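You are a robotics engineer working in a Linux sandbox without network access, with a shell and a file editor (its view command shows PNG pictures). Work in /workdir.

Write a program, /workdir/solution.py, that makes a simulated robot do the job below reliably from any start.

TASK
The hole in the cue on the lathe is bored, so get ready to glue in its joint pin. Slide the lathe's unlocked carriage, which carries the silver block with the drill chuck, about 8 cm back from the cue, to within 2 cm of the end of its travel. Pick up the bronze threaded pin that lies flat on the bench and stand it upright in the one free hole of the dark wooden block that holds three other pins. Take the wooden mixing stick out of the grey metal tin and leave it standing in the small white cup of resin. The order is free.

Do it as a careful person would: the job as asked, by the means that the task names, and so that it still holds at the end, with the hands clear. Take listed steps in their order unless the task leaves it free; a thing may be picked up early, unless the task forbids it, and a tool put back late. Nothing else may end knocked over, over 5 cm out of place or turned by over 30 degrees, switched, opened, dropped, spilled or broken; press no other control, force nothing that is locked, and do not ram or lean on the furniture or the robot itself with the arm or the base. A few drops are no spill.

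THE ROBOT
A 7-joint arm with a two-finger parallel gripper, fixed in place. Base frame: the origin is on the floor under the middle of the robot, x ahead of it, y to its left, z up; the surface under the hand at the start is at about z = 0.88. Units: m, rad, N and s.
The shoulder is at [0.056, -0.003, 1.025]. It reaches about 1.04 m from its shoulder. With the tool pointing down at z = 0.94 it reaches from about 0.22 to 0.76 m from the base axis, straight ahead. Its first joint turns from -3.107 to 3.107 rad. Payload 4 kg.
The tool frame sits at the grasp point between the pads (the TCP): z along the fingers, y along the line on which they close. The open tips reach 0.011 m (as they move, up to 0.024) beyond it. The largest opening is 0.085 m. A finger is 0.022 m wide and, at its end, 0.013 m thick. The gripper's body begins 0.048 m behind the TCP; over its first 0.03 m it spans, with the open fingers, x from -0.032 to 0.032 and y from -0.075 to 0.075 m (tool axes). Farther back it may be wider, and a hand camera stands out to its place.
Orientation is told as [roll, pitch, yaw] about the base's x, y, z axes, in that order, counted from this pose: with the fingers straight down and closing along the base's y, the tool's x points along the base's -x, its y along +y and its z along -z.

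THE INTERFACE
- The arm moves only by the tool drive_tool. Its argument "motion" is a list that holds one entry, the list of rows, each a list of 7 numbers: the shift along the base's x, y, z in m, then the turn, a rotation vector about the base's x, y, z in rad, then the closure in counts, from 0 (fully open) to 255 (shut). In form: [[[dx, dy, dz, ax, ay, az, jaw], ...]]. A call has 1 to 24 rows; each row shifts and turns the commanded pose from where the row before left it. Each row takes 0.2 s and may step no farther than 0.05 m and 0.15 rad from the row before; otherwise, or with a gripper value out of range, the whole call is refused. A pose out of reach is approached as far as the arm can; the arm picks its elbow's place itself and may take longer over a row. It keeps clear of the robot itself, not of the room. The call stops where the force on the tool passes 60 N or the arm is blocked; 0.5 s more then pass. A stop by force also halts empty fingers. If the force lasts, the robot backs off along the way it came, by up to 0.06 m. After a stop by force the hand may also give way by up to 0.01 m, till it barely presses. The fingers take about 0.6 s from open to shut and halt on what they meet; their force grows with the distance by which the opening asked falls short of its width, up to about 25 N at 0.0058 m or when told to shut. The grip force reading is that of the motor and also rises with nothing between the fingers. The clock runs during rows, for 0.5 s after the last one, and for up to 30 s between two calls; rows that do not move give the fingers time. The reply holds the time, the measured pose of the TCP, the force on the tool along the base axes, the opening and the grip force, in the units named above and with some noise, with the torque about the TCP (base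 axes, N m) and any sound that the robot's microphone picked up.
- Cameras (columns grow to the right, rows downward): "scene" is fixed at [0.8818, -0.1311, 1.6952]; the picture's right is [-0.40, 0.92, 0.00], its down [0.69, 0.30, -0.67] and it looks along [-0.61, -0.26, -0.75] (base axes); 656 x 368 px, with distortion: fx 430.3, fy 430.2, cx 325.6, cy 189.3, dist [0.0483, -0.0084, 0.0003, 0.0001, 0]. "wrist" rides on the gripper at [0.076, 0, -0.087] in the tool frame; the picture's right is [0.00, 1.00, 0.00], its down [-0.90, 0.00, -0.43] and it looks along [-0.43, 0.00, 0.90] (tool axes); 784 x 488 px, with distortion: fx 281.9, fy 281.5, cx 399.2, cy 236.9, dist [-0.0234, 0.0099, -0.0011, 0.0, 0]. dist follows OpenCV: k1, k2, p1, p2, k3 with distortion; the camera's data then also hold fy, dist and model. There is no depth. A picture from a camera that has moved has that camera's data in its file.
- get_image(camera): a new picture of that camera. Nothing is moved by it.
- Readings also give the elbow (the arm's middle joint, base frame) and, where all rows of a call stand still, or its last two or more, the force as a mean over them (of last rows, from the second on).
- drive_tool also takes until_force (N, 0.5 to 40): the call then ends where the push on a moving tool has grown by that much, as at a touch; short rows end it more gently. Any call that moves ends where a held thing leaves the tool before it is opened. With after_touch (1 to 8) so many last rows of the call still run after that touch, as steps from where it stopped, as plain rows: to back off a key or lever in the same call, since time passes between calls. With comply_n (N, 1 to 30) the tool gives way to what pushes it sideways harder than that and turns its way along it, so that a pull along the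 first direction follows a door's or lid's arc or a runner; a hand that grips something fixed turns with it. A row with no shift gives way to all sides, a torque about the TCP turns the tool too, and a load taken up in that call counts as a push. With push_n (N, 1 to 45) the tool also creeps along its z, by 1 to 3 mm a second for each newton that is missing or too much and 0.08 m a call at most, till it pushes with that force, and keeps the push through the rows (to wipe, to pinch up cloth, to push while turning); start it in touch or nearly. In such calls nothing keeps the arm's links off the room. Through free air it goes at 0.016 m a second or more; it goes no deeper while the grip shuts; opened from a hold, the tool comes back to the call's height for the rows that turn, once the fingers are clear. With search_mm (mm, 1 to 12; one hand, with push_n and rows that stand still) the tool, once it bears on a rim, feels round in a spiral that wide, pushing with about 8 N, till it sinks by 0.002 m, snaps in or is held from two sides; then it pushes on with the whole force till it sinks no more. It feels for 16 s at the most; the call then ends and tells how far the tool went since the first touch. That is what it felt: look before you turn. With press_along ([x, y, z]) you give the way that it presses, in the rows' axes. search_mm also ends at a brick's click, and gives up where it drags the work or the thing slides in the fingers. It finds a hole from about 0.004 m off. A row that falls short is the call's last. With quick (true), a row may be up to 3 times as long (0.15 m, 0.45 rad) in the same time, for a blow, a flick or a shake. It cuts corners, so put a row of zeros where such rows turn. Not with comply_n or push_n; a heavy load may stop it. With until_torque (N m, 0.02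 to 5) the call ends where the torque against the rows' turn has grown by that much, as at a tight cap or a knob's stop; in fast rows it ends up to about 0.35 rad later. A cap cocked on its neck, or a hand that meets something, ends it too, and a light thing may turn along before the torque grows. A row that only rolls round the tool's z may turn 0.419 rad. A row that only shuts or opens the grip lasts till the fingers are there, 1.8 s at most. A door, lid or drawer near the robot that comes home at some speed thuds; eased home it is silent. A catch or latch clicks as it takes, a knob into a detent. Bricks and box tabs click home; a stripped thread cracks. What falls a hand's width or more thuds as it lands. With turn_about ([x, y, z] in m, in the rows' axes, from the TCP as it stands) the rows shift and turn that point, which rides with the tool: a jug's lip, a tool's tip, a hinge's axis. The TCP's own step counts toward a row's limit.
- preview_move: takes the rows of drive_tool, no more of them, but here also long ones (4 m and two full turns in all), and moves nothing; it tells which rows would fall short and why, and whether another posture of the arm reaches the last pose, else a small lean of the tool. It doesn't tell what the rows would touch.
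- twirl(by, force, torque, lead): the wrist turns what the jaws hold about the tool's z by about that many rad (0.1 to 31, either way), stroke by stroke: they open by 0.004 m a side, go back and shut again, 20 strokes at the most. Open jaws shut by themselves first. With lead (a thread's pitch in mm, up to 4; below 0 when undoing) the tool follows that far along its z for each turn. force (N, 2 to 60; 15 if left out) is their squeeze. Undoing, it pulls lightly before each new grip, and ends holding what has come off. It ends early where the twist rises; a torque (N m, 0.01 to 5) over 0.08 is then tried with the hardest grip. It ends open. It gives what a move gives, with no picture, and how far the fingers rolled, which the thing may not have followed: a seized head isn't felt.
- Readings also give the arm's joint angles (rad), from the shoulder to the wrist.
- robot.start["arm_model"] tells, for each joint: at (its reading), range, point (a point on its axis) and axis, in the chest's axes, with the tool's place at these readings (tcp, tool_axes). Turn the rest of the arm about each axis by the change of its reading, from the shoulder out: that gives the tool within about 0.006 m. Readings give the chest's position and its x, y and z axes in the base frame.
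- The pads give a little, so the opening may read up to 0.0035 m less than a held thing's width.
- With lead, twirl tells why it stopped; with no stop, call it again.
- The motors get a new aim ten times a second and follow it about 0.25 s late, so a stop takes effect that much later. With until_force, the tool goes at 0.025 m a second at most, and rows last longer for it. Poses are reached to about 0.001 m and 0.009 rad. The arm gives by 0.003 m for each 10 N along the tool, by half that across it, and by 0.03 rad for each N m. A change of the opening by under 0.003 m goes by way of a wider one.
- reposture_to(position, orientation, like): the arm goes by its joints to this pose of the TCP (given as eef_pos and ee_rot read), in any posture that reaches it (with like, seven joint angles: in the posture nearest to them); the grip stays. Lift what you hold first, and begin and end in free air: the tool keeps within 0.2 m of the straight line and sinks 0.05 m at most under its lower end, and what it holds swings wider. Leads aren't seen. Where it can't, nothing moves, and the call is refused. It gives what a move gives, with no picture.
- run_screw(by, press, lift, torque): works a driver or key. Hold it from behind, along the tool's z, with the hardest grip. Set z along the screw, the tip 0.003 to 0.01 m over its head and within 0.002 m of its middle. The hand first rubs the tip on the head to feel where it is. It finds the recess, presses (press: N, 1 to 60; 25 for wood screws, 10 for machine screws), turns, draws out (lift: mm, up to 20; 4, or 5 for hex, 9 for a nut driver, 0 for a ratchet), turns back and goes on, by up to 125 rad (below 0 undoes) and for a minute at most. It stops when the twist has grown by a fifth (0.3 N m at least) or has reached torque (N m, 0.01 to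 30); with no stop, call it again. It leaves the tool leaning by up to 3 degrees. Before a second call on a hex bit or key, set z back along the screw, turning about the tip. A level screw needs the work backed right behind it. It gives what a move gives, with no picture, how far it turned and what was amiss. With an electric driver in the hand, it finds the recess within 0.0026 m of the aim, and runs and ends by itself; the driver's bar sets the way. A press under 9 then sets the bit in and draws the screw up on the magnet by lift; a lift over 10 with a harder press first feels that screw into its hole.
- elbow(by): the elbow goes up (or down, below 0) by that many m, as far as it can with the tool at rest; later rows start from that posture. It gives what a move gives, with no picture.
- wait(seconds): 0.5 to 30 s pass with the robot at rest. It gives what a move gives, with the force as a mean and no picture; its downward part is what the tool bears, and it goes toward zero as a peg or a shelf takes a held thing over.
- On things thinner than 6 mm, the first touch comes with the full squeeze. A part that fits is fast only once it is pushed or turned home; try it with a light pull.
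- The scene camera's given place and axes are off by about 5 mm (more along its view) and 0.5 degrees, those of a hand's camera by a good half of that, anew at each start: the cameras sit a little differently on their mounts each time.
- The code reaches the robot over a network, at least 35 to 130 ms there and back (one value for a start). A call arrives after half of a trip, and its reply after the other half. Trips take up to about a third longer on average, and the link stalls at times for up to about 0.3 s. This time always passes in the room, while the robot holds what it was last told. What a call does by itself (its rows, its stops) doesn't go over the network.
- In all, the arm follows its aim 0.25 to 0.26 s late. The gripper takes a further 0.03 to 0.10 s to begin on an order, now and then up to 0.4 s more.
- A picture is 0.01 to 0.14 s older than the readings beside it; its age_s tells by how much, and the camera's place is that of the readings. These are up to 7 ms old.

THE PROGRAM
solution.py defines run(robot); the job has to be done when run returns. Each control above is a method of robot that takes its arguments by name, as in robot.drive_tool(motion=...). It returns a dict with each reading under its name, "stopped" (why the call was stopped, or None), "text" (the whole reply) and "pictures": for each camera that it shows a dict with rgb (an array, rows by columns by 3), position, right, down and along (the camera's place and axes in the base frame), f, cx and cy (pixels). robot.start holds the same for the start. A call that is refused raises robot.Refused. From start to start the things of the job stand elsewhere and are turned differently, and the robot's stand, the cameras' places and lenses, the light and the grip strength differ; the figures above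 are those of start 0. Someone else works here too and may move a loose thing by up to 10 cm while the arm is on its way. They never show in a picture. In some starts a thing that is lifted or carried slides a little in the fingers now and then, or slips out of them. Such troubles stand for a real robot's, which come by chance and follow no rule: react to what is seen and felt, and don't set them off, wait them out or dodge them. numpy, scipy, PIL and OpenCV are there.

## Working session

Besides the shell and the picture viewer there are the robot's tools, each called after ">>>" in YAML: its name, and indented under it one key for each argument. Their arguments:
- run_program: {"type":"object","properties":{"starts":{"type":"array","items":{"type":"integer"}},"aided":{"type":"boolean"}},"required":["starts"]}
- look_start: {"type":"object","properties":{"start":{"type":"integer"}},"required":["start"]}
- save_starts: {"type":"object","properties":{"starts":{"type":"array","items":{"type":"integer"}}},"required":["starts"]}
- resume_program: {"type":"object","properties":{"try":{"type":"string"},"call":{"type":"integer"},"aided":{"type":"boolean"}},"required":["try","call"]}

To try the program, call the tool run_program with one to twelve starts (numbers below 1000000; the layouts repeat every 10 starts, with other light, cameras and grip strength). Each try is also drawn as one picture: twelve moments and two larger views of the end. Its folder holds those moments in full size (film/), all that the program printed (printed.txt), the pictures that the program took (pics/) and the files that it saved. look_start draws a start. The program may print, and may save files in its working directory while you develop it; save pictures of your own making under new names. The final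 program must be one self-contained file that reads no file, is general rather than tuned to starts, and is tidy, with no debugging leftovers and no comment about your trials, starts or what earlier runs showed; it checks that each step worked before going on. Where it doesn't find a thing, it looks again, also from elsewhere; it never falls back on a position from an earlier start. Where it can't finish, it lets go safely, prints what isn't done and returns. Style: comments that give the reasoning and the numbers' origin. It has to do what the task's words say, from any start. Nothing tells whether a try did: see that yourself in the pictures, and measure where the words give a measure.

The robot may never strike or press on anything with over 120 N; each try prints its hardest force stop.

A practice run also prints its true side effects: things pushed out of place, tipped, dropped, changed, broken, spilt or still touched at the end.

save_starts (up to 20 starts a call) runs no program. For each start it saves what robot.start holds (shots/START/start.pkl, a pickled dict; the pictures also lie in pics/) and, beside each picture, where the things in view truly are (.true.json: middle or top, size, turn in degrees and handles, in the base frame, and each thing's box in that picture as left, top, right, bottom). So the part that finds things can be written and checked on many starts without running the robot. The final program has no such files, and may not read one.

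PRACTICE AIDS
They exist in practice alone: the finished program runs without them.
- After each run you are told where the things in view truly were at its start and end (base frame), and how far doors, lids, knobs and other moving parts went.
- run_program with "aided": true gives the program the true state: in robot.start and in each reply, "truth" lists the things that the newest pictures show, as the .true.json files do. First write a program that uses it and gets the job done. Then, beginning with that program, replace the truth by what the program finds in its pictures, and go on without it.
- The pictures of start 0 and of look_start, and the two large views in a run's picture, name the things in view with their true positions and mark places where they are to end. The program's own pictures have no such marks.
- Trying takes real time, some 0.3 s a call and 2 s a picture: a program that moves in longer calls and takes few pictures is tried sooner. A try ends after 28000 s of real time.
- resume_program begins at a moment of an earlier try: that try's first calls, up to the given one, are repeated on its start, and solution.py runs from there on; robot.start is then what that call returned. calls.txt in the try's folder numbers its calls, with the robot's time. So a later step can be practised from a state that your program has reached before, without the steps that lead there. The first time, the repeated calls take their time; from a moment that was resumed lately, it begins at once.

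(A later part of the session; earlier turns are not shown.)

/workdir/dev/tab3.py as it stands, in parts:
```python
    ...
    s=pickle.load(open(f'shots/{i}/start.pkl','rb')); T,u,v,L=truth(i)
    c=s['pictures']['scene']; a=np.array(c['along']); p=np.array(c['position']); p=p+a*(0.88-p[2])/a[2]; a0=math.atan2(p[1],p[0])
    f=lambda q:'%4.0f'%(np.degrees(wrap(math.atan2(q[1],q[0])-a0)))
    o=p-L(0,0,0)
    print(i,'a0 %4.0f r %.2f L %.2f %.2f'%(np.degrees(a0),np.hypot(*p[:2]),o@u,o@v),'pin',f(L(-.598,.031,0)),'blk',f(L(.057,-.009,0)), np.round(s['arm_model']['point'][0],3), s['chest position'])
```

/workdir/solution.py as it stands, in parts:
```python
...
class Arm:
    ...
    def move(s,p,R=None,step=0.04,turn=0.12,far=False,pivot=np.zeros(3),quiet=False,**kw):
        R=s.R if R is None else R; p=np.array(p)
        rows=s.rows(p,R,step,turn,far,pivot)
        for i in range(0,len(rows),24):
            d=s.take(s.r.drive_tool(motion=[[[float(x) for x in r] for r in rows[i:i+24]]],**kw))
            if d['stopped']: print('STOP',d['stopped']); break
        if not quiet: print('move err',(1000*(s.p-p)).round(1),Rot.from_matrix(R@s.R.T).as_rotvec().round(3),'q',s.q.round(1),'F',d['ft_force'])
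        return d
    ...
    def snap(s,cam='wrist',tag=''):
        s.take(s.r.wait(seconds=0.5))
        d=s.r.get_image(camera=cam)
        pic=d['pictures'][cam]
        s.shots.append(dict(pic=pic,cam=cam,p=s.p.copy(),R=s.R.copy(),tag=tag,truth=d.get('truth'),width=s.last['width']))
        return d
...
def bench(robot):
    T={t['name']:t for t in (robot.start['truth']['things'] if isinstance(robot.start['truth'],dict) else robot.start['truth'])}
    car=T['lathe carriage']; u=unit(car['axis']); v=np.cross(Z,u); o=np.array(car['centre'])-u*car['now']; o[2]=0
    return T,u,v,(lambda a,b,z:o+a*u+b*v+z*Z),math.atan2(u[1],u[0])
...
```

```bash
cd /workdir; df -h . | tail -1; mkdir -p dev/parts
cat > dev/parts/a_motion.py <<'E'
"""Get ready to glue the joint pin into a cue.

Three steps: stand the bronze pin in the free hole of the pin block, slide the
lathe's carriage back, and move the mixing stick from its tin into the resin cup.
Everything is found in the hand camera's pictures, looked at again just before it
is touched, and checked afterwards. Units are m, rad and N, in the base frame.
"""
import itertools
import math
from dataclasses import dataclass, replace
from math import radians

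import cv2
import numpy as np
from scipy.optimize import least_squares
from scipy.spatial.transform import Rotation

UP = np.array([0.0, 0.0, 1.0])
BENCH = 0.88                      # height of the bench top, from the task


class Setback(Exception):
    """A step did not go as expected; the job looks again and starts it anew."""


# ------------------------------------------------------------------ geometry

def level(angle):
    """The horizontal unit vector(s) with this bearing."""
    return np.stack([np.cos(angle), np.sin(angle), np.zeros_like(angle, float)], -1)


def bearing(vector):
    return math.atan2(vector[1], vector[0])


def unit(vector):
    return vector / np.linalg.norm(vector, axis=-1, keepdims=True)


def wrap(angle):
    return (angle + math.pi) % math.tau - math.pi


def at_height(point, z):
    return np.array([point[0], point[1], z])


def apart(a, b):
    """Horizontal distance."""
    return math.hypot(a[0] - b[0], a[1] - b[1])


@dataclass
class Pose:
    """A tool pose whose fingers close along a level line.

    yaw is the bearing of the hand's camera side. A positive tilt swings the
    fingers that way, so that the camera rides on top.
    """
    p: np.ndarray
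    yaw: float
    tilt: float

    @property
    def axes(self):
        ahead, c, s = level(self.yaw), math.cos(self.tilt), math.sin(self.tilt)
        return np.column_stack([c * ahead + s * UP, -level(self.yaw + math.pi / 2), s * ahead - c * UP])

    @classmethod
    def placing(cls, tool_point, target, yaw, tilt):
        """The pose that brings a point of the tool frame to the target."""
        return cls(target - cls(target, yaw, tilt).axes @ tool_point, yaw, tilt)

    def shifted(self, shift):
        return replace(self, p=self.p + shift)

    def back(self, distance):
        return self.shifted(-distance * self.axes[:, 2])


@dataclass
class Solid:
    """An obstacle: an upright box with rounded corners that stands on the bench."""
    centre: np.ndarray
    top: float
    radius: float = 0.0
    half: tuple = (0.0, 0.0)
    yaw: float = 0.0

    def gap(self, points):
        offset = points - self.centre
        along = np.abs(offset @ level(self.yaw)) - self.half[0]
        across = np.abs(offset @ level(self.yaw + math.pi / 2)) - self.half[1]
        side = np.hypot(along.clip(0), across.clip(0)) + np.maximum(along, across).clip(None, 0) - self.radius
        above = points[:, 2] - self.top
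        return (np.hypot(side.clip(0), above.clip(0)) + np.maximum(side, above).clip(None, 0)).min()


# ------------------------------------------------------------------- the arm

# Link lengths and joint limits as robot.start["arm_model"] gives them.
SHOULDER = np.array([0.06, 0.0, 1.025])
UPPER_ARM, FOREARM, HAND = 0.421, 0.314, 0.310
ELBOW_LIMIT, WRIST_LIMIT, ROLL_LIMIT = 2.53, 2.04, 3.05
OPEN = 0.085
FINGER_TIP = 0.024                # how far nearly shut fingers reach beyond the TCP
FINGER_HALF = 0.011               # half of a finger's width


def box_points(x, y, z, spacing):
    """A grid of points that fills the box with these (low, high) bounds."""
    ticks = [np.linspace(a, b, math.ceil((b - a) / spacing) + 1) for a, b in (x, y, z)]
    return np.stack(np.meshgrid(*ticks), -1).reshape(-1, 3)


# The hand's shape in the tool frame: the body as the task gives it, the rest
# measured in the scene camera's pictures.
HAND_BODY = np.vstack([
    box_points((-0.032, 0.032), (-0.040, 0.040), (-0.100, -0.048), 0.017),   # palm
    box_points((-0.018, 0.018), (-0.075, 0.075), (-0.100, -0.040), 0.018),   # knuckles
    box_points((0.066, 0.092), (-0.013, 0.013), (-0.122, -0.085), 0.013),    # camera
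    box_points((-0.056, 0.066), (-0.030, 0.030), (-0.125, -0.100), 0.025),   # its mount
    box_points((0.037, 0.080), (-0.046, 0.046), (-0.175, -0.135), 0.024),    # sensor module
    box_points((-0.042, 0.042), (-0.042, 0.042), (-0.360, -0.125), 0.030),   # wrist
])


def finger_points(opening):
    pad = box_points((-FINGER_HALF, FINGER_HALF), (0.0, 0.013), (-0.015, FINGER_TIP), 0.008)
    link = box_points((-0.013, 0.013), (0.0, 0.028), (-0.040, -0.020), 0.014)
    finger = np.vstack([pad, link]) + [0.0, opening / 2, 0.0]
    return np.vstack([finger, finger * [1, -1, 1]])


def wrist_offset(pose):
    return pose.p - HAND * pose.axes[:, 2] - SHOULDER


def relative_yaw(pose):
    """The yaw against the arm's own bearing: about what the last joint reads."""
    return wrap(pose.yaw - bearing(wrist_offset(pose)))


def joint_margin(pose):
    """How far (rad) the elbow and wrist joints are from their limits, elbow up."""
    wrist = wrist_offset(pose)
    span = np.linalg.norm(wrist)
    cos_elbow = (span ** 2 - UPPER_ARM ** 2 - FOREARM ** 2) / (2 * UPPER_ARM * FOREARM)
    if abs(cos_elbow) >= 1:
        return -1.0
    elbow = math.acos(cos_elbow)
    slope = math.asin(wrist[2] / span) - math.asin(UPPER_ARM * math.sin(elbow) / span)
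    forearm = math.cos(slope) * level(bearing(wrist)) + math.sin(slope) * UP
    bend = math.acos(np.clip(forearm @ pose.axes[:, 2], -1, 1))
    # The last 0.25 rad of stretching gain only 6 mm, so they count as out of reach.
    return min(elbow - 0.25, ELBOW_LIMIT - elbow, WRIST_LIMIT - bend, ROLL_LIMIT - abs(relative_yaw(pose)))


def between(start, goal, step, turn):
    """Poses from start to goal, round the base and never through the last joint's dead zone."""
    first, last = start.p - SHOULDER, goal.p - SHOULDER
    swing = wrap(bearing(last) - bearing(first))
    spin = (relative_yaw(goal) - relative_yaw(start)
            + wrap(bearing(wrist_offset(goal)) - bearing(wrist_offset(start))))
    near, far = math.hypot(*first[:2]), math.hypot(*last[:2])
    length = math.hypot(swing * max(near, far), far - near, last[2] - first[2])
    count = math.ceil(max(length / step, math.hypot(spin, goal.tilt - start.tilt) / turn, 1))
    return [Pose(SHOULDER + (near + t * (far - near)) * level(bearing(first) + t * swing)
                 + (first[2] + t * (last[2] - first[2])) * UP,
                 start.yaw + t * spin, start.tilt + t * (goal.tilt - start.tilt))
            for t in np.arange(1, count + 1) / count]


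class Arm:
    """Moves the tool and keeps the newest readings."""

    def __init__(self, robot):
        self.robot = robot
        self.jaw = 0
        self.read(robot.start)

    def read(self, reply):
        self.axes = Rotation.from_euler("xyz", reply["ee_rot"]).as_matrix() @ np.diag([-1.0, 1.0, -1.0])
        yaw = math.atan2(self.axes[0, 1], -self.axes[1, 1])
        fingers = self.axes[:, 2]
        self.pose = Pose(np.array(reply["eef_pos"]), yaw, math.atan2(fingers @ level(yaw), -fingers[2]))
        self.width = reply["width"]
        self.force = np.array(reply["ft_force"])
        return reply["stopped"]

    def drive(self, rows, **options):
        rows = [[*map(float, row), self.jaw] for row in rows]
        return self.read(self.robot.drive_tool(motion=[rows], **options))

    def rest(self, seconds=0.5):
        self.read(self.robot.wait(seconds=seconds))

    def follow(self, poses, **options):
        """Drives through the poses. Returns why that stopped early, or None."""
        points = [self.pose.p] + [pose.p for pose in poses]
        frames = [self.axes] + [pose.axes for pose in poses]
        rows = [[*(points[i + 1] - points[i]), *Rotation.from_matrix(frames[i + 1] @ frames[i].T).as_rotvec()]
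                for i in range(len(poses))]
        for first in range(0, len(rows), 24):
            stopped = self.drive(rows[first:first + 24], **options)
            if stopped:
                return stopped
        return None

    def line(self, goal, step=0.015, **options):
        """A straight move. Returns why it stopped early, or None."""
        start = self.pose
        shift, spin, dip = goal.p - start.p, wrap(goal.yaw - start.yaw), goal.tilt - start.tilt
        count = math.ceil(max(np.linalg.norm(shift) / step, math.hypot(spin, dip) / 0.08, 1))
        return self.follow([Pose(start.p + t * shift, start.yaw + t * spin, start.tilt + t * dip)
                            for t in np.arange(1, count + 1) / count], **options)

    def settle(self, goal, tolerance=0.0006):
        """Friction in the joints leaves a mm or more after a move; small moves take that out."""
        for _ in range(4):
            if np.linalg.norm(goal.p - self.pose.p) < tolerance:
                break
            self.line(goal)

    def set_jaws(self, opening):
        self.jaw = round(255 * (1 - opening / OPEN))
        self.drive([[0.0] * 6])


# ------------------------------------------------------------ keeping clear

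class Space:
    """What the hand has to keep clear of, and moves that do so."""

    def __init__(self, arm):
        self.arm = arm
        self.solids = {}              # name of a thing -> its solids
        self.load = np.zeros((0, 3))  # points of the thing in the hand, tool frame

    def cost(self, pose, opening, ignore=(), low=False):
        """0 for an easy pose, 1 or more for a tight one, 100 or more for an impossible one.

        Low poses bring the fingers down to their work. In all others the whole
        hand stays above the small things on the bench that have no solids.
        """
        axes = pose.axes
        body = HAND_BODY @ axes.T + pose.p
        fingers = np.vstack([finger_points(opening)] + ([] if low else [self.load])) @ axes.T + pose.p
        hand = np.vstack([body, fingers])
        gap = min([solid.gap(hand) for name, solids in self.solids.items() if name not in ignore
                   for solid in solids] + [body[:, 2].min() - BENCH])
        margin = joint_margin(pose)
        # Sanding blocks, pads and tins of wax stand up to 45 mm high.
        clutter = BENCH + 0.05 - (body if low else hand)[:, 2].min()
        return (max(0.0, 1 - gap / 0.025) ** 2 + max(0.0, 1 - margin / 0.3) ** 2 + max(0.0, clutter / 0.02)
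                + 100 * max(0.0, (gap < 0.002) - gap / 0.01 * (gap < 0)) + 100 * (margin < 0.02))

    def travel(self, goal):
        """Goes to the goal through free air: straight, or else over whatever is in the way."""
        arm, start = self.arm, self.arm.pose
        step, turn = (0.025, 0.08) if len(self.load) else (0.04, 0.12)
        highest = max(start.p[2], goal.p[2])
        ways = [[start, goal]] + [
            [start, replace(start, p=at_height(start.p, z)), replace(goal, p=at_height(goal.p, z)), goal]
            for z in highest + np.array([0.0, 0.03, 0.06, 0.10, 0.15])]
        best = None
        for rank, way in enumerate(ways):
            poses = [pose for a, b in zip(way, way[1:]) for pose in between(a, b, step, turn)]
            cost = max(self.cost(pose, arm.width) for pose in poses) + 0.03 * rank
            if best is None or cost < best[0]:
                best = cost, poses
        stopped = arm.follow(best[1])
        if stopped:
            raise Setback(f"a move stopped: {stopped}")
        if np.linalg.norm(arm.pose.p - goal.p) > 0.015:
            raise Setback("a pose was out of reach")
E
cat > dev/parts/b_vision.py <<'E'


# -------------------------------------------------------------------- seeing

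CAMERA_PLACE = np.array([0.076, 0.0, -0.0873])
CAMERA_AXES = np.array([[0.0, 1.0, 0.0], [-0.9026, 0.0, -0.4305], [-0.4305, 0.0, 0.9026]])
CAMERA_DIP = radians(25.5)


class Eye:
    def __init__(self, arm):
        self.arm = arm

    def look(self):
        self.arm.rest()
        return self.arm.robot.get_image(camera="wrist")

    def calibrate(self, views):
        pass


@dataclass
class Rod:
    centre: np.ndarray
    axis: np.ndarray
    length: float

    def point(self, height):
        return self.centre + (height - self.length / 2) * self.axis
E
cat > dev/parts/c_job.py <<'E'


# ------------------------------------------------------------------- the job

PIN_LENGTH, PIN_RADIUS = 0.076, 0.00465
RACK_TOP, HOLE_DEPTH, PIN_TOP = BENCH + 0.028, 0.021, BENCH + 0.084
STICK_LENGTH = 0.14
CUP_TOP, TIN_TOP, CUP_FLOOR = BENCH + 0.051, BENCH + 0.070, BENCH + 0.004
BLOCK_TOP = BENCH + 0.193


def rod_direction(angle):
    """From the grip toward the held rod's foot, in the tool frame."""
    return np.array([-math.sin(angle), 0.0, math.cos(angle)])


def cheapest(options, what):
    cost, *choice = min(options, key=lambda option: option[0])
    print('   plan', what, round(cost, 2))
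    if cost >= 100:
        raise Setback(f"there is no room to {what}")
    return choice


class Job:
    def __init__(self, robot):
        self.robot = robot
        self.arm = Arm(robot)
        self.space = Space(self.arm)
        self.eye = Eye(self.arm)

    def survey(self):
        scene = self.robot.start["pictures"]["scene"]
        along, position = np.array(scene["along"]), np.array(scene["position"])
        middle = bearing(position + along * (BENCH - position[2]) / along[2])
        offsets = [-60, -30, 0, 30, 60]
        if wrap(bearing(self.arm.pose.p) - middle) > 0:
            offsets.reverse()
        self.arm.line(replace(self.arm.pose, p=at_height(self.arm.pose.p, 1.28)), step=0.04)
        for offset in offsets:
            azimuth = middle + radians(offset)
            self.space.travel(Pose(at_height(SHOULDER + 0.31 * level(azimuth), 1.28), azimuth, radians(33)))
            self.eye.look('survey')
        self.update()

    def view(self, target, distance, side=0.0, turn=0.0, tag=''):
        outward = bearing(target - SHOULDER)
        options = []
        for slant, dip, swing, extra in itertools.product((0, 15, 30), (15, 25, 0), (0, -30, 30), (0.0, 0.04, 0.08)):
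            sight = unit(math.tan(radians(slant)) * level(outward) - side * level(outward + math.pi / 2) - UP)
            yaw = outward + turn + radians(swing)
            tilt = math.atan2(sight @ level(yaw), -sight[2]) + radians(dip)
            pose = Pose.placing(CAMERA_PLACE, target - (distance + extra) * sight, yaw, tilt)
            preference = slant / 60 + abs(dip - 15) / 100 + abs(swing) / 150 + extra / 0.08
            options.append((self.space.cost(pose, self.arm.width) + preference, pose))
        self.space.travel(*cheapest(options, "look at " + tag))
        return self.eye.look(tag)

    # pin
    def plan_insertion(self, angle, tip):
        options = []
        for yaw in np.radians(np.arange(0, 360, 10)):
            down = Pose.placing(tip, self.hole - (HOLE_DEPTH - 0.001) * UP, yaw, angle)
            back = down.shifted(0.04 * UP - 0.06 * level(yaw))
            cost = sum(self.space.cost(pose, 0.018, ignore=["rack"], low=True) for pose in (down, back))
            options.append((cost, yaw))
        return min(options)

    def stand_pin(self):
        arm, space = self.arm, self.space
        self.view(self.rack_centre, 0.22, turn=radians(60), tag='rack')
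        self.view(self.rack_centre, 0.22, turn=radians(-60), tag='rack')
        self.update()
        self.view(self.pin.centre, 0.18, tag='pin')
        self.update()
        options = []
        for slant in np.radians([25, 30, 35, 40, 45]):
            angle = math.pi / 2 - slant
            grip = np.array([FINGER_HALF, 0, FINGER_TIP]) - PIN_RADIUS * np.array([math.sin(slant), 0, math.cos(slant)])
            tip = grip + 0.045 * rod_direction(angle)
            cost_in, yaw_in = self.plan_insertion(angle, tip)
            for flip in (1, -1):
                axis = flip * self.pin.axis
                pick = Pose.placing(tip, self.pin.centre - PIN_LENGTH / 2 * axis, bearing(axis), -slant)
                cost = sum(space.cost(pose, 0.024, low=True) for pose in (pick, pick.shifted(0.07 * UP)))
                options.append((cost + cost_in + 3 * (flip < 0) + abs(slant - radians(30)), pick, angle, tip, yaw_in))
        pick, angle, tip, yaw = cheapest(options, "pick up the pin")
        print('   slant', np.degrees(-pick.tilt), 'flip', level(pick.yaw) @ self.pin.axis, 'yaw', np.degrees(wrap(yaw - self.u_yaw)))
        space.travel(pick.shifted(0.06 * UP))
        self.eye.look('prepin')
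        before = self.pin.centre
        self.update()
        if apart(before, self.pin.centre) > 0.004:
            raise Setback("the pin has been moved")
        arm.set_jaws(0.024)
        arm.line(pick.shifted(0.012 * UP), step=0.005, until_force=4)
        arm.settle(pick.shifted(0.012 * UP))
        touched = arm.line(pick.shifted(-0.004 * UP), step=0.002, until_force=2)
        print('   touch', touched, (arm.pose.p - pick.p) * 1000)
        arm.line(arm.pose.shifted(0.001 * UP))
        arm.set_jaws(0.0)
        print('   width', arm.width)
        if not 0.006 < arm.width < 0.012:
            raise Setback("the fingers missed the pin")
        space.load = tip - np.linspace(0, PIN_LENGTH, 9)[:, None] * rod_direction(angle)
        stopped = arm.line(pick.shifted(0.06 * UP))
        if stopped:
            raise Setback(stopped)
        self.eye.look('pinheld')
        above = Pose.placing(tip, self.hole + 0.006 * UP, yaw, angle)
        space.travel(above.shifted(0.022 * UP - 0.06 * level(yaw)))
        self.eye.look('preinsert')
        self.update()
        above = Pose.placing(tip, self.hole + 0.006 * UP, yaw, angle)
        arm.line(above)
        arm.settle(above)
        self.eye.look('overhole')
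        arm.line(above.shifted(-0.029 * UP), step=0.002, until_force=2)
        depth = above.p[2] - 0.006 - arm.pose.p[2]
        print('   depth', depth)
        if depth < 0.015:
            print(arm.drive([[0.0] * 6] * 2, push_n=4, search_mm=4, press_along=[0, 0, -1]))
            depth = above.p[2] - 0.006 - arm.pose.p[2]
            print('   depth', depth, (arm.pose.p - above.p) * 1000)
        if depth < 0.015:
            raise Setback("the pin did not go in")
        arm.set_jaws(0.018)
        space.load = np.zeros((0, 3))
        arm.line(arm.pose.back(0.05))
        arm.set_jaws(OPEN)
        self.view(self.rack_centre, 0.22, side=0.3, tag='rackdone')
        self.update()

    # carriage
    def slide_carriage(self):
        arm, space = self.arm, self.space
        self.view(self.block, 0.22, side=-0.3, tag='block')
        self.view(self.block, 0.22, side=0.3, tag='block')
        self.update()
        ahead = level(self.u_yaw)
        options = []
        for tilt in np.radians([30, 35, 40, 45, 50, 55]):
            grip = Pose(self.block - 0.009 * ahead - 0.007 * UP, self.u_yaw, tilt)
            cost = sum(space.cost(pose, OPEN, ignore=["lathe"], low=True) for pose in (grip, grip.back(0.08), grip.shifted(-0.09 * ahead)))
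            options.append((cost + abs(tilt - radians(35)), grip))
        grip, = cheapest(options, "grip the carriage")
        print('   tilt', np.degrees(grip.tilt))
        space.travel(grip.back(0.08))
        self.eye.look('preblock')
        arm.settle(grip.back(0.08), 0.001)
        print(arm.line(grip, step=0.005, until_force=8))
        arm.settle(grip)
        arm.set_jaws(0.0)
        print('   width', arm.width, arm.force)
        start = arm.pose
        print(arm.line(start.shifted(-0.11 * ahead), step=0.005, comply_n=5, until_force=12))
        print('   went', (start.p - arm.pose.p) @ ahead, (start.p - arm.pose.p) * 1000, arm.force, arm.width)
        arm.line(arm.pose.shifted(0.003 * ahead))
        arm.set_jaws(OPEN)
        arm.line(arm.pose.back(0.08))
        self.view(self.block - 0.08 * ahead, 0.22, tag='blockdone')
        self.update()

    # stick
    def plan_placing(self, angle, foot):
        options = []
        lean = radians(36)
        for yaw in np.radians(np.arange(0, 360, 15)):
            down = Pose.placing(foot, at_height(self.cup - 0.011 * level(yaw), CUP_FLOOR), yaw, angle - lean)
            cost = sum(self.space.cost(pose, 0.03, low=True) for pose in (down, down.shifted(0.07 * UP)))
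            options.append((cost + 0.1 * abs(relative_yaw(down)), down))
        return min(options, key=lambda option: option[0])

    def move_stick(self):
        arm, space = self.arm, self.space
        self.view(at_height(self.cup, CUP_TOP), 0.2, tag='cup')
        self.update()
        self.view(self.stick.centre, 0.25, side=0.5, tag='stick')
        self.view(self.stick.centre, 0.25, side=-0.5, tag='stick')
        self.update()
        stick = self.stick
        options = []
        for angle in np.radians([20, 30, 40, 50, 60, 70, 80]):
            foot = np.array([0, 0, 0.012]) + 0.118 * rod_direction(angle)
            cost_in, _ = self.plan_placing(angle, foot)
            for yaw in (self.stick_yaw, self.stick_yaw + math.pi):
                lean = math.atan2(stick.axis @ level(yaw), stick.axis[2])
                pick = Pose.placing(foot, stick.point(0), yaw, angle - lean)
                cost = sum(space.cost(pose, 0.035, ignore=["stick"], low=True) for pose in (pick, pick.back(0.06), pick.shifted(0.085 * stick.axis)))
                options.append((cost + cost_in + 0.5 * abs(angle - radians(50)), pick, angle, foot))
        pick, angle, foot = cheapest(options, "pick up the stick")
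        print('   angle', np.degrees(angle), np.degrees(pick.tilt))
        space.travel(pick.back(0.07))
        self.eye.look('prestick')
        self.update()
        if apart(stick.centre, self.stick.centre) > 0.004:
            raise Setback("the stick has been moved")
        arm.set_jaws(0.035)
        arm.line(pick, step=0.005, until_force=3)
        arm.settle(pick)
        arm.set_jaws(0.0)
        print('   width', arm.width)
        if not 0.001 < arm.width < 0.014:
            raise Setback("the fingers missed the stick")
        space.load = foot - np.linspace(0, STICK_LENGTH, 15)[:, None] * rod_direction(angle)
        space.solids.pop("stick")
        stopped = arm.line(pick.shifted(0.09 * stick.axis))
        if stopped:
            raise Setback(stopped)
        self.eye.look('stickheld')
        _, down = self.plan_placing(angle, foot)
        space.travel(down.shifted(0.075 * UP - 0.04 * level(down.yaw)))
        self.eye.look('precup')
        self.update(stick=False)
        _, down = self.plan_placing(angle, foot)
        space.travel(down.shifted(0.065 * UP))
        arm.settle(down.shifted(0.065 * UP))
        self.eye.look('overcup')
        print(arm.line(down.shifted(-0.006 * UP), step=0.002, until_force=1.2), (arm.pose.p - down.p) * 1000)
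        arm.line(arm.pose.shifted(0.001 * UP))
        arm.set_jaws(0.017)
        arm.set_jaws(0.03)
        space.load = np.zeros((0, 3))
        arm.line(arm.pose.back(0.06))
        arm.set_jaws(OPEN)
        self.eye.look('released')
        self.update()
        self.view(at_height(self.cup, CUP_TOP), 0.27, side=0.4, tag='cupdone')
        self.view(at_height(self.cup, CUP_TOP), 0.27, side=-0.4, tag='cupdone')


def run(robot):
    job = Job(robot)
    job.survey()
    for step in (job.stand_pin, job.slide_carriage, job.move_stick):
        for _ in range(3):
            try:
                step()
                break
            except Setback as setback:
                print('SETBACK', setback, job.arm.width)
                job.eye.look('setback')
                job.arm.set_jaws(0.03)
                job.space.load = np.zeros((0, 3))
                job.arm.line(job.arm.pose.shifted(0.06 * UP))
                job.arm.set_jaws(OPEN)
                job.eye.look('setback')
                job.update()
E
cat > dev/parts/z_truth.py <<'E'


# ---- dev: truth
import pickle
np.set_printoptions(precision=3, suppress=True, linewidth=200)
LOG = []; TRUE = {}
def _note(things, arm, tag):
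    things = things['things'] if isinstance(things, dict) else things
    for t in things:
        n = t['name']
        if n in ('clamp jaw', 'spring clamp', 'steel joint pin', 'three-wing lock knob'): continue
        k = 'centre' if 'centre' in t else 'top'
        if n in TRUE and (np.linalg.norm(np.subtract(t[k], TRUE[n][k])) > 0.0025):
            if arm.jaw == 255 and n in ('bronze joint pin', 'wooden mixing stick'):
                ax = level(radians(t['yaw'] - 90)) * math.sin(radians(t['tilt'])) + UP * math.cos(radians(t['tilt']))
                print('  [held]', tag, n, ((np.array(t[k]) - arm.pose.p) @ arm.axes * 1000).round(1), (ax @ arm.axes).round(2), t['tilt'])
            else:
                print('  [moved]', tag, n, TRUE[n][k], TRUE[n].get('yaw'), '->', t[k], t.get('yaw'), t.get('tilt'), t.get('now', ''))
        TRUE[n] = t
def _look(self, tag=''):
    self.arm.rest()
    d = self.arm.robot.get_image(camera="wrist")
    _note(d['truth'], self.arm, tag)
    LOG.append(dict(pic=d['pictures']['wrist'], p=self.arm.pose.p, R=self.arm.axes, width=self.arm.width, tag=tag, truth=dict(TRUE), seen=d['truth']))
Eye.look = _look
def _rod(t, length):
    ax = level(radians(t['yaw'] - 90)) * math.sin(radians(t['tilt'])) + UP * math.cos(radians(t['tilt']))
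    return Rod(np.array(t['centre']), ax, length)
def _update(self, stick=True):
    T = TRUE; S = self.space.solids
    car = T['lathe carriage']; u = unit(np.array(car['axis'])); self.u_yaw = bearing(u); v = np.cross(UP, u)
    self.block = at_height(np.array(car['centre']) + (0.057 - 0.08) * u - 0.009 * v, BLOCK_TOP)
    o = np.array(car['centre']) - car['now'] * u
    S['lathe'] = [Solid(o + 0.3 * u, 1.0, half=(0.49, 0.13), yaw=self.u_yaw), Solid(self.block + 0.1 * u, 1.05, half=(0.24, 0.14), yaw=self.u_yaw), Solid(self.block + 0.2 * u, 1.105, half=(0.235, 0.06), yaw=self.u_yaw)]
    r = T['drilled pin block']; self.rack_centre = at_height(r['centre'], RACK_TOP)
    self.hole = at_height(T['free hole of the pin block']['top'], RACK_TOP); row = unit(self.hole - self.rack_centre)
    S['rack'] = [Solid(self.rack_centre, RACK_TOP, half=(0.058, 0.022), yaw=bearing(row))]
    self.pin = _rod(T['bronze joint pin'], PIN_LENGTH)
    S['pins'] = [Solid(self.hole - 0.026 * k * row, PIN_TOP, 0.005) for k in range(int(apart(self.pin.centre, self.hole) > 0.005 or self.arm.jaw == 255), 4)]
    self.cup = np.array(T['mixing cup']['centre']); S['cup'] = [Solid(self.cup, CUP_TOP, 0.028)]
    tin = np.array(T['tin of mixing sticks']['centre']); S['tin'] = [Solid(tin, TIN_TOP, 0.028)]
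    if stick:
        self.stick = _rod(T['wooden mixing stick'], STICK_LENGTH); self.stick_yaw = radians(T['wooden mixing stick']['yaw'] - 90)
        S['stick'] = [Solid(self.stick.point(h), self.stick.point(h)[2] + 0.003, 0.008) for h in np.linspace(0.04, 0.14, 6)]
Job.update = _update
_follow = Arm.follow
def _logged_follow(self, poses, **options):
    s = _follow(self, poses, **options)
    e = np.linalg.norm(self.pose.p - poses[-1].p)
    if len(poses) > 6 and not options and (e > 0.004 or s): print('   move', len(poses), 'err', round(e * 1000, 1), s)
    return s
Arm.follow = _logged_follow
_run = run
def run(robot):
    arm = Arm(robot); _note(robot.start['truth'], arm, 'start')
    LOG.append(dict(pic=robot.start['pictures']['wrist'], p=arm.pose.p, R=arm.axes, width=arm.width, tag='start', truth=dict(TRUE), scene=robot.start['pictures']['scene']))
    try:
        _run(robot)
    finally:
        pickle.dump(LOG, open('views.pkl', 'wb'))
E
cat > dev/build.py <<'E'
import sys
parts=['a_motion','b_vision','c_job']+['z_'+a for a in sys.argv[1:]]
s=''.join(open(f'/workdir/dev/parts/{p}.py').read() for p in parts)
compile(s,'solution.py','exec'); open('/workdir/solution.py','w').write(s); print(len(s.splitlines()),'lines')
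E
python dev/build.py truth
```

```text
/dev/vda        252G  1.6G   80G   2% /
614 lines
```

>>> run_program:
  starts: [0]
  aided: true

```text
start 0: the program crashed; ended at 4 s after 3 calls; force stops 0; side effects: none; picture: runs/011_start0/film.png
truly, at the start (base frame, m): lathe carriage middle [0.668, -0.419, 0.966], slid to 0.08 (shut 0.0, open 0.11); bronze joint pin middle [-0.01, -0.388, 0.885], turned 0.0 degrees; free hole of the pin block top [0.189, -0.41, 0.887], turned -90.0 degrees; wooden mixing stick middle [0.28, -0.632, 0.953], turned 0.0 degrees; mixing cup middle [0.211, -0.504, 0.905], turned -130.0 degrees; brass joint pin middle [0.163, -0.41, 0.926], turned -90.0 degrees; steel joint pin middle [0.137, -0.41, 0.926], turned -90.0 degrees; steel joint pin middle [0.111, -0.41, 0.926], turned -90.0 degrees; drilled pin block middle [0.15, -0.41, 0.894], turned -90.0 degrees; clamp jaw middle [0.554, -0.422, 1.02], turned to -0.3 degrees (shut -25.0, open 20.0); spring clamp middle [0.554, -0.422, 0.995], turned -163.0 degrees; clamp jaw middle [0.558, -0.506, 1.012], turned to -0.9 degrees (shut -23.0, open 20.0); tin of mixing sticks middle [0.28, -0.61, 0.915], turned -90.0 degrees; spring clamp middle [0.557, -0.506, 0.992], turned -157.0 degrees; cork sanding block middle [0.12, -0.59, 0.893], turned -15.0 degrees; three-wing lock knob middle [0.634, -0.434, 1.091], turned to 0.0 degrees (shut 0.0, open 120.0)
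truly, at the end (base frame, m): lathe carriage middle [0.668, -0.419, 0.966], slid to 0.08 (shut 0.0, open 0.11); bronze joint pin middle [-0.01, -0.388, 0.885], turned 0.0 degrees; free hole of the pin block top [0.189, -0.41, 0.887], turned -90.0 degrees; wooden mixing stick middle [0.28, -0.632, 0.953], turned 0.0 degrees; mixing cup middle [0.211, -0.504, 0.905], turned -130.0 degrees; brass joint pin middle [0.163, -0.41, 0.926], turned -90.0 degrees; steel joint pin middle [0.137, -0.41, 0.926], turned -90.0 degrees; steel joint pin middle [0.111, -0.41, 0.926], turned -90.0 degrees; drilled pin block middle [0.15, -0.41, 0.894], turned -90.0 degrees; clamp jaw middle [0.554, -0.422, 1.02], turned to -0.3 degrees (shut -25.0, open 20.0)
truly, parts that move: lathe carriage slides from 0 (shut) to 110 (open) mm: 80 at the start, 80 to 80 on the way, 80 at the end; clamp jaw turns from -25 (shut) to 20 (open) degrees: -0.3 at the start, -0.3 to -0.3 on the way, -0.3 at the end; clamp jaw turns from -23 (shut) to 20 (open) degrees: -0.9 at the start, -0.9 to -0.9 on the way, -0.9 at the end; three-wing lock knob turns from 0 (shut) to 120 (open) degrees: 0 at the start, 0 to 0 on the way, 0 at the end; clamp jaw turns from -25 (shut) to 20 (open) degrees: -0.3 at the start, -0.3 to -0.3 on the way, -0.3 at the end
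   move 27 err 266.9 None
Traceback (most recent call last):
  File "solution.py", line 612, in run
    _run(robot)
    ~~~~^^^^^^^
  File "solution.py", line 540, in run
    job.survey()
    ~~~~~~~~~~^^
  File "solution.py", line 348, in survey
    self.space.travel(Pose(at_height(SHOULDER + 0.31 * level(azimuth), 1.28), azimuth, radians(33)))
    ~~~~~~~~~~~~~~~~~^^^^^^^^^^^^^^^^^^^^^^^^^^^^^^^^^^^^^^^^^^^^^^^^^^^^^^^^^^^^^^^^^^^^^^^^^^^^^^^
  File "solution.py", line 277, in travel
    raise Setback("a pose was out of reach")
<run_path>.Setback: a pose was out of reach
```

View /workdir/runs/011_start0/film.png

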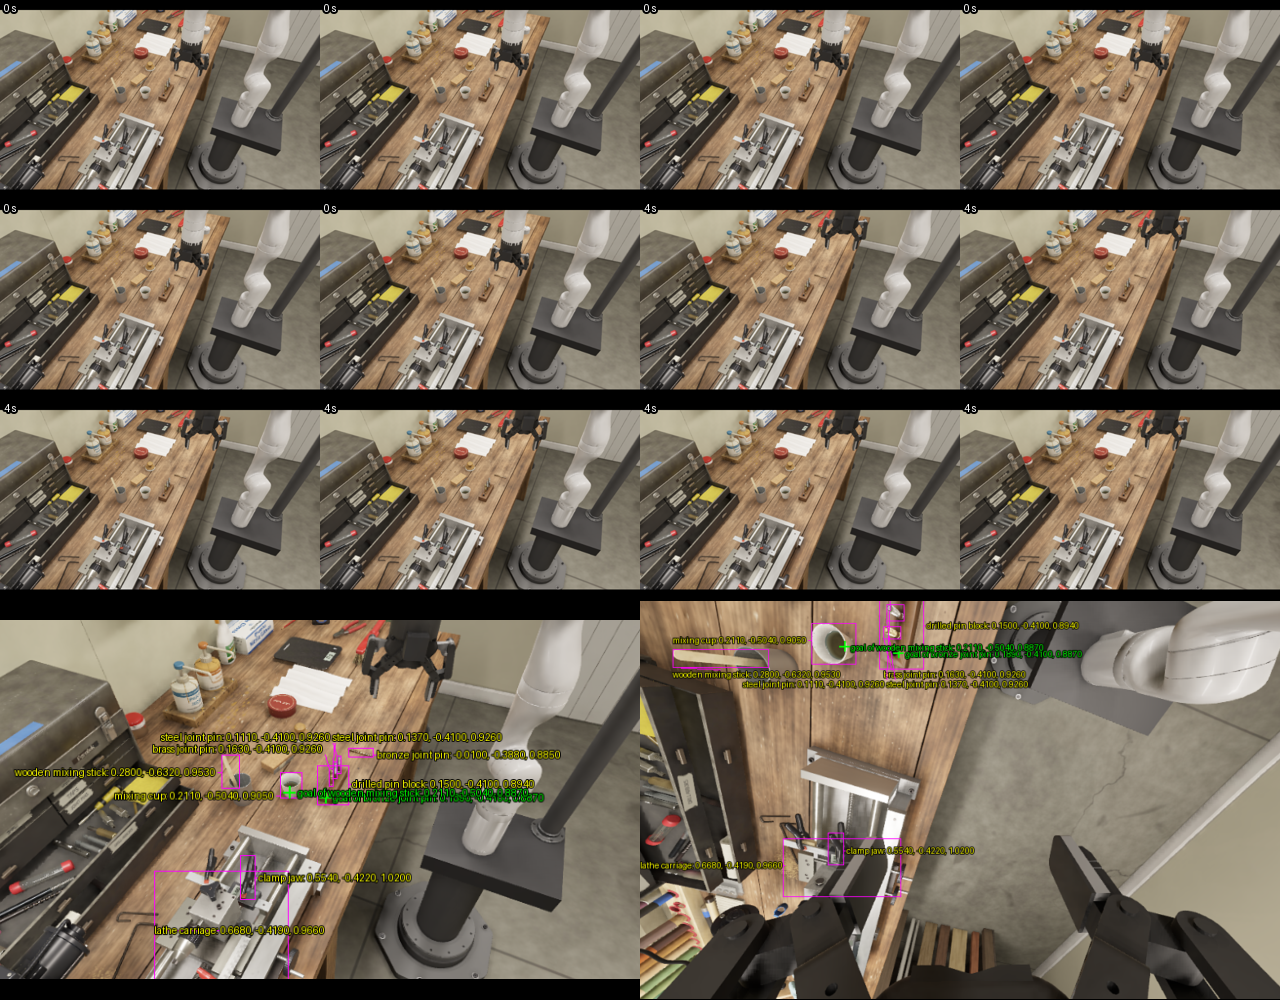

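```bash
cd /workdir; cat runs/011_start0/calls.txt; cat > dev/parts/z_dbg.py <<'E'

_drive = Arm.drive
def _dd(self, rows, **options):
    rows = [[*map(float, row), self.jaw] for row in rows]
    pv = self.robot.preview_move(motion=[rows])['text']
    d = self.robot.drive_tool(motion=[rows], **options)
    if len(rows) > 3: print(len(rows), np.round(rows[0], 3), pv, '|', d['text'].replace('\n', ' '))
    return self.read(d)
Arm.drive = _dd
E
python dev/build.py truth dbg
```

```text
1 1.5 s drive_tool
2 2.5 s drive_tool
3 3.6 s drive_tool
623 lines
```

>>> run_program:
  starts: [0]
  aided: true

```text
start 0: the program crashed; ended at 4 s after 6 calls; force stops 0; side effects: none; picture: runs/012_start0/film.png
truly, at the start (base frame, m): lathe carriage middle [0.668, -0.419, 0.966], slid to 0.08 (shut 0.0, open 0.11); bronze joint pin middle [-0.01, -0.388, 0.885], turned 0.0 degrees; free hole of the pin block top [0.189, -0.41, 0.887], turned -90.0 degrees; wooden mixing stick middle [0.28, -0.632, 0.953], turned 0.0 degrees; mixing cup middle [0.211, -0.504, 0.905], turned -130.0 degrees; brass joint pin middle [0.163, -0.41, 0.926], turned -90.0 degrees; steel joint pin middle [0.137, -0.41, 0.926], turned -90.0 degrees; steel joint pin middle [0.111, -0.41, 0.926], turned -90.0 degrees; drilled pin block middle [0.15, -0.41, 0.894], turned -90.0 degrees; clamp jaw middle [0.554, -0.422, 1.02], turned to -0.3 degrees (shut -25.0, open 20.0); spring clamp middle [0.554, -0.422, 0.995], turned -163.0 degrees; clamp jaw middle [0.558, -0.506, 1.012], turned to -0.9 degrees (shut -23.0, open 20.0); tin of mixing sticks middle [0.28, -0.61, 0.915], turned -90.0 degrees; spring clamp middle [0.557, -0.506, 0.992], turned -157.0 degrees; cork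 sanding block middle [0.12, -0.59, 0.893], turned -15.0 degrees; three-wing lock knob middle [0.634, -0.434, 1.091], turned to 0.0 degrees (shut 0.0, open 120.0)
truly, at the end (base frame, m): lathe carriage middle [0.668, -0.419, 0.966], slid to 0.08 (shut 0.0, open 0.11); bronze joint pin middle [-0.01, -0.388, 0.885], turned 0.0 degrees; free hole of the pin block top [0.189, -0.41, 0.887], turned -90.0 degrees; wooden mixing stick middle [0.28, -0.632, 0.953], turned 0.0 degrees; mixing cup middle [0.211, -0.504, 0.905], turned -130.0 degrees; brass joint pin middle [0.163, -0.41, 0.926], turned -90.0 degrees; steel joint pin middle [0.137, -0.41, 0.926], turned -90.0 degrees; steel joint pin middle [0.111, -0.41, 0.926], turned -90.0 degrees; drilled pin block middle [0.15, -0.41, 0.894], turned -90.0 degrees; clamp jaw middle [0.554, -0.422, 1.02], turned to -0.3 degrees (shut -25.0, open 20.0)
truly, parts that move: lathe carriage slides from 0 (shut) to 110 (open) mm: 80 at the start, 80 to 80 on the way, 80 at the end; clamp jaw turns from -25 (shut) to 20 (open) degrees: -0.3 at the start, -0.3 to -0.3 on the way, -0.3 at the end; clamp jaw turns from -23 (shut) to 20 (open) degrees: -0.9 at the start, -0.9 to -0.9 on the way, -0.9 at the end; three-wing lock knob turns from 0 (shut) to 120 (open) degrees: 0 at the start, 0 to 0 on the way, 0 at the end; clamp jaw turns from -25 (shut) to 20 (open) degrees: -0.3 at the start, -0.3 to -0.3 on the way, -0.3 at the end
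4 [ 0.     0.     0.031  0.     0.    -0.     0.   ] every row is in reach | time: 1.6 eef_pos: [0.2451, -0.2833, 1.2784] ee_rot: [-0.005, -0.004, 0.0] ft_force: [0.3, -0.4, 1.0] wrist_torque: [0.0, -0.03, 0.01] width: 0.0851 grasp_force: 0.0 joint angles: [-0.958, 0.138, 0.049, 0.949, -0.007, 2.049, -2.138] elbow: [0.0888, -0.0495, 1.4409] joints allow a turn about the tool's z of: [0.873, -5.236] chest position: [0.0001, -0.0001, 1.0248] chest axes: [[1.0, 0.0, 0.0], [0.0, 1.0, 0.0], [0.0, 0.0, 1.0]]
24 [0.009 0.007 0.    0.004 0.022 0.114 0.   ] would fall short: row 1 (row 1: joint 6 at its end (1 is at the shoulder); short by 0.011 m and 0.122 rad; another posture of the arm reaches the last pose) | time: 2.7 eef_pos: [0.2501, -0.2804, 1.277] ee_rot: [-0.007, 0.005, 0.059] ft_force: [0.1, 0.7, 0.1] wrist_torque: [-0.01, -0.03, 0.0] width: 0.0851 grasp_force: 0.0 joint angles: [-0.944, 0.138, 0.037, 0.953, 0.003, 2.047, -2.101] elbow: [0.0902, -0.0503, 1.4415] out of reach, approached as far as the arm can: row 1 (row 1: joint 6 at its end (1 is at the shoulder); short by 0.006 m and 0.052 rad) joints allow a turn about the tool's z of: [0.873, -5.236] chest position: [0.0001, -0.0001, 1.0248] chest axes: [[1.0, 0.0, 0.0], [0.0, 1.0, 0.0], [0.0, 0.0, 1.0]]
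   move 27 err 262.3 None
Traceback (most recent call last):
  File "solution.py", line 612, in run
    _run(robot)
    ~~~~^^^^^^^
  File "solution.py", line 540, in run
    job.survey()
    ~~~~~~~~~~^^
  File "solution.py", line 348, in survey
    self.space.travel(Pose(at_height(SHOULDER + 0.31 * level(azimuth), 1.28), azimuth, radians(33)))
    ~~~~~~~~~~~~~~~~~^^^^^^^^^^^^^^^^^^^^^^^^^^^^^^^^^^^^^^^^^^^^^^^^^^^^^^^^^^^^^^^^^^^^^^^^^^^^^^^
  File "solution.py", line 277, in travel
    raise Setback("a pose was out of reach")
<run_path>.Setback: a pose was out of reach
```

```bash
cd /workdir; python - <<'E'
import re
p='dev/parts/a_motion.py'; s=open(p).read()
s=s.replace('''        return reply["stopped"]
''','''        return reply["stopped"] or ("out of reach" if "out of reach" in reply["text"] else None)
''')
open(p,'w').write(s)
p='dev/parts/c_job.py'; s=open(p).read()
s=s.replace("at_height(self.arm.pose.p, 1.28)), step=0.04)","at_height(self.arm.pose.p, 1.2)), step=0.04)")
open(p,'w').write(s)
p='dev/parts/z_truth.py'; s=open(p).read()
s=s.replace("    if len(poses) > 6 and not options and (e > 0.004 or s): print('   move', len(poses), 'err', round(e * 1000, 1), s)","    if s == 'out of reach': print(self.text[self.text.find('joint angles'):][:330].replace('\\n', ' '))\n    if len(poses) > 6 and not options and (e > 0.005 or s): print('   move', len(poses), 'err', round(e * 1000, 1), s)")
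s=s.replace("_run = run","_read = Arm.read\ndef _rd(self, reply):\n    self.text = reply['text']; return _read(self, reply)\nArm.read = _rd\n_run = run")
open(p,'w').write(s)
E
python dev/build.py truth
```

```text
619 lines
```

>>> run_program:
  starts: [0]
  aided: true

```text
start 0: the program ran to its end; ended at 175 s after 129 calls; force stops 0; side effects: none; picture: runs/013_start0/film.png
truly, at the start (base frame, m): lathe carriage middle [0.668, -0.419, 0.966], slid to 0.08 (shut 0.0, open 0.11); bronze joint pin middle [-0.01, -0.388, 0.885], turned 0.0 degrees; free hole of the pin block top [0.189, -0.41, 0.887], turned -90.0 degrees; wooden mixing stick middle [0.28, -0.632, 0.953], turned 0.0 degrees; mixing cup middle [0.211, -0.504, 0.905], turned -130.0 degrees; brass joint pin middle [0.163, -0.41, 0.926], turned -90.0 degrees; steel joint pin middle [0.137, -0.41, 0.926], turned -90.0 degrees; steel joint pin middle [0.111, -0.41, 0.926], turned -90.0 degrees; drilled pin block middle [0.15, -0.41, 0.894], turned -90.0 degrees; clamp jaw middle [0.554, -0.422, 1.02], turned to -0.3 degrees (shut -25.0, open 20.0); spring clamp middle [0.554, -0.422, 0.995], turned -163.0 degrees; clamp jaw middle [0.558, -0.506, 1.012], turned to -0.9 degrees (shut -23.0, open 20.0); tin of mixing sticks middle [0.28, -0.61, 0.915], turned -90.0 degrees; spring clamp middle [0.557, -0.506, 0.992], turned -157.0 degrees; cork sanding block middle [0.12, -0.59, 0.893], turned -15.0 degrees; three-wing lock knob middle [0.634, -0.434, 1.091], turned to 0.0 degrees (shut 0.0, open 120.0)
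truly, at the end (base frame, m): lathe carriage middle [0.589, -0.419, 0.966], slid to 0.0013 (shut 0.0, open 0.11); bronze joint pin middle [0.188, -0.409, 0.926], turned -49.0 degrees; free hole of the pin block top [0.188, -0.41, 0.887], turned -90.0 degrees; wooden mixing stick middle [0.217, -0.532, 0.94], turned 13.0 degrees; mixing cup middle [0.21, -0.503, 0.905], turned -130.0 degrees; steel joint pin middle [0.11, -0.41, 0.926], turned -90.0 degrees; steel joint pin middle [0.136, -0.41, 0.926], turned -90.0 degrees; brass joint pin middle [0.162, -0.41, 0.926], turned -90.0 degrees; drilled pin block middle [0.149, -0.41, 0.894], turned -90.0 degrees; cork sanding block middle [0.12, -0.59, 0.893], turned -15.0 degrees; felt buffing pad middle [-0.01, -0.58, 0.902], turned -90.0 degrees; tin of mixing sticks middle [0.28, -0.61, 0.915], turned -90.0 degrees; wax tin lid middle [-0.11, -0.69, 0.905], turned -90.0 degrees; tin of cue wax middle [-0.11, -0.69, 0.892], turned -90.0 degrees; clamp jaw middle [0.475, -0.422, 1.02], turned to -0.3 degrees (shut -25.0, open 20.0); clamp jaw middle [0.479, -0.506, 1.012], turned to -0.9 degrees (shut -23.0, open 20.0)
truly, parts that move: lathe carriage slides from 0 (shut) to 110 (open) mm: 80 at the start, 0 to 80 on the way, 1.3 at the end; clamp jaw turns from -25 (shut) to 20 (open) degrees: -0.3 at the start, -0.3 to -0.2 on the way, -0.2 at the end; clamp jaw turns from -23 (shut) to 20 (open) degrees: -0.9 at the start, -0.9 to -0.9 on the way, -0.9 at the end; three-wing lock knob turns from 0 (shut) to 120 (open) degrees: 0 at the start, 0 to 0 on the way, 0 at the end; readout on-off button slides from 0 (shut) to 2 (open) mm: -0 at the start, -0 to -0 on the way, -0 at the end; clamp jaw turns from -25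 (shut) to 20 (open) degrees: -0.3 at the start, -0.3 to -0.3 on the way, -0.3 at the end; readout unit button slides from 0 (shut) to 2 (open) mm: -0 at the start, -0 to -0 on the way, -0 at the end; readout zero button slides from 0 (shut) to 2 (open) mm: -0 at the start, -0 to -0 on the way, -0 at the end
0.0092
  [held] pinheld bronze joint pin [ 2.3 -0.  24.3] [ 0.87 -0.   -0.5 ] 90
  [held] preinsert bronze joint pin [ 0.7  0.2 25.4] [ 0.87  0.01 -0.5 ] 0
  [held] overhole bronze joint pin [ 0.7  0.2 25. ] [ 0.87 -0.   -0.5 ] 0
   depth -0.0019262794416288198
stopped in row 2: it sank and bears again, or is held from two sides; the commanded pose is now the measured one
   depth 0.018073720558371198 [ -0.573   1.994 -24.074]
   plan look at rackdone 0.0
  [moved] rackdone bronze joint pin [0.189, -0.41, 0.949] -50.0 -> [0.188, -0.409, 0.926] -49.0 0 
   plan look at block 0.1
   plan look at block 0.1
   plan grip the carriage 0.0
   tilt 35.0
None
   width 0.0566 [-1.  -1.   0.4]
stopped in row 19: the force on the tool changed by as much as was asked; the commanded pose now lies on the row's line, as far along as the tool got
   went 0.08030000000000004 [80.3  0.2 -0.4] [-0.2 -0.9  0.6] 0.0572
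   plan look at blockdone 0.0
  [moved] blockdone lathe carriage [0.668, -0.419, 0.966] None -> [0.589, -0.419, 0.966] None None 0.0013
  [moved] blockdone cross slide [0.638, -0.426, 1.032] None -> [0.559, -0.426, 1.032] None None -0.0
  [moved] blockdone drill chuck [0.696, -0.435, 1.056] None -> [0.617, -0.435, 1.056] None None 0.0
  [moved] blockdone carriage thumbscrew [0.645, -0.376, 1.024] None -> [0.566, -0.375, 1.024] None None 90.0
  [moved] blockdone readout on-off button [0.575, -0.392, 1.017] None -> [0.496, -0.392, 1.017] None None -0.0
  [moved] blockdone readout unit button [0.575, -0.401, 1.017] None -> [0.496, -0.401, 1.017] None None -0.0
  [moved] blockdone wooden shim [0.582, -0.494, 1.0] -90.0 -> [0.503, -0.494, 1.0] -90.0 0 
   plan look at cup 0.0
   plan look at stick 0.25
   plan look at stick 0.0
   plan pick up the stick 0.0
   angle 50.0 39.00000000000001
   width 0.0119
  [held] stickheld wooden mixing stick [-37.1   0.2  43.7] [ 0.76 -0.   -0.65] 11
  [held] precup wooden mixing stick [-37.4   0.1  44.1] [ 0.77  0.01 -0.64] 36
  [held] overcup wooden mixing stick [-37.5  -0.4  43.4] [ 0.77 -0.   -0.64] 36
stopped in row 10: the force on the tool changed by as much as was asked; the commanded pose now lies on the row's line, as far along as the tool got [-0.653  0.466  1.592]
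  [moved] released wooden mixing stick [0.219, -0.532, 1.005] 15.0 -> [0.217, -0.532, 0.94] 13.0 38 
   plan look at cupdone 0.0
  [moved] cupdone readout zero button [0.575, -0.41, 1.017] None -> [0.496, -0.41, 1.017] None None -0.0
   plan look at cupdone 0.0
```

```bash
cd /workdir; python - <<'E'
p='dev/parts/z_truth.py'; s=open(p).read()
s=s.replace("LOG = []; TRUE = {}","LOG = []; TRUE = {}\nimport builtins\n_f = open('log.txt', 'w')\ndef print(*a): builtins.print(*a, file=_f, flush=True)")
s=s.replace("if n in ('clamp jaw', 'spring clamp', 'steel joint pin', 'three-wing lock knob'): continue","if any(w in n for w in ('clamp', 'steel', 'three-wing', 'readout', 'shim', 'chuck', 'thumbscrew', 'cross slide')): continue")
open(p,'w').write(s)
p='dev/parts/c_job.py'; s=open(p).read()
s=s.replace("    print('   plan', what, round(cost, 2))","    if cost > 0.5: print('   plan', what, round(cost, 2))")
open(p,'w').write(s)
E
python dev/build.py truth
```

```text
622 lines
```

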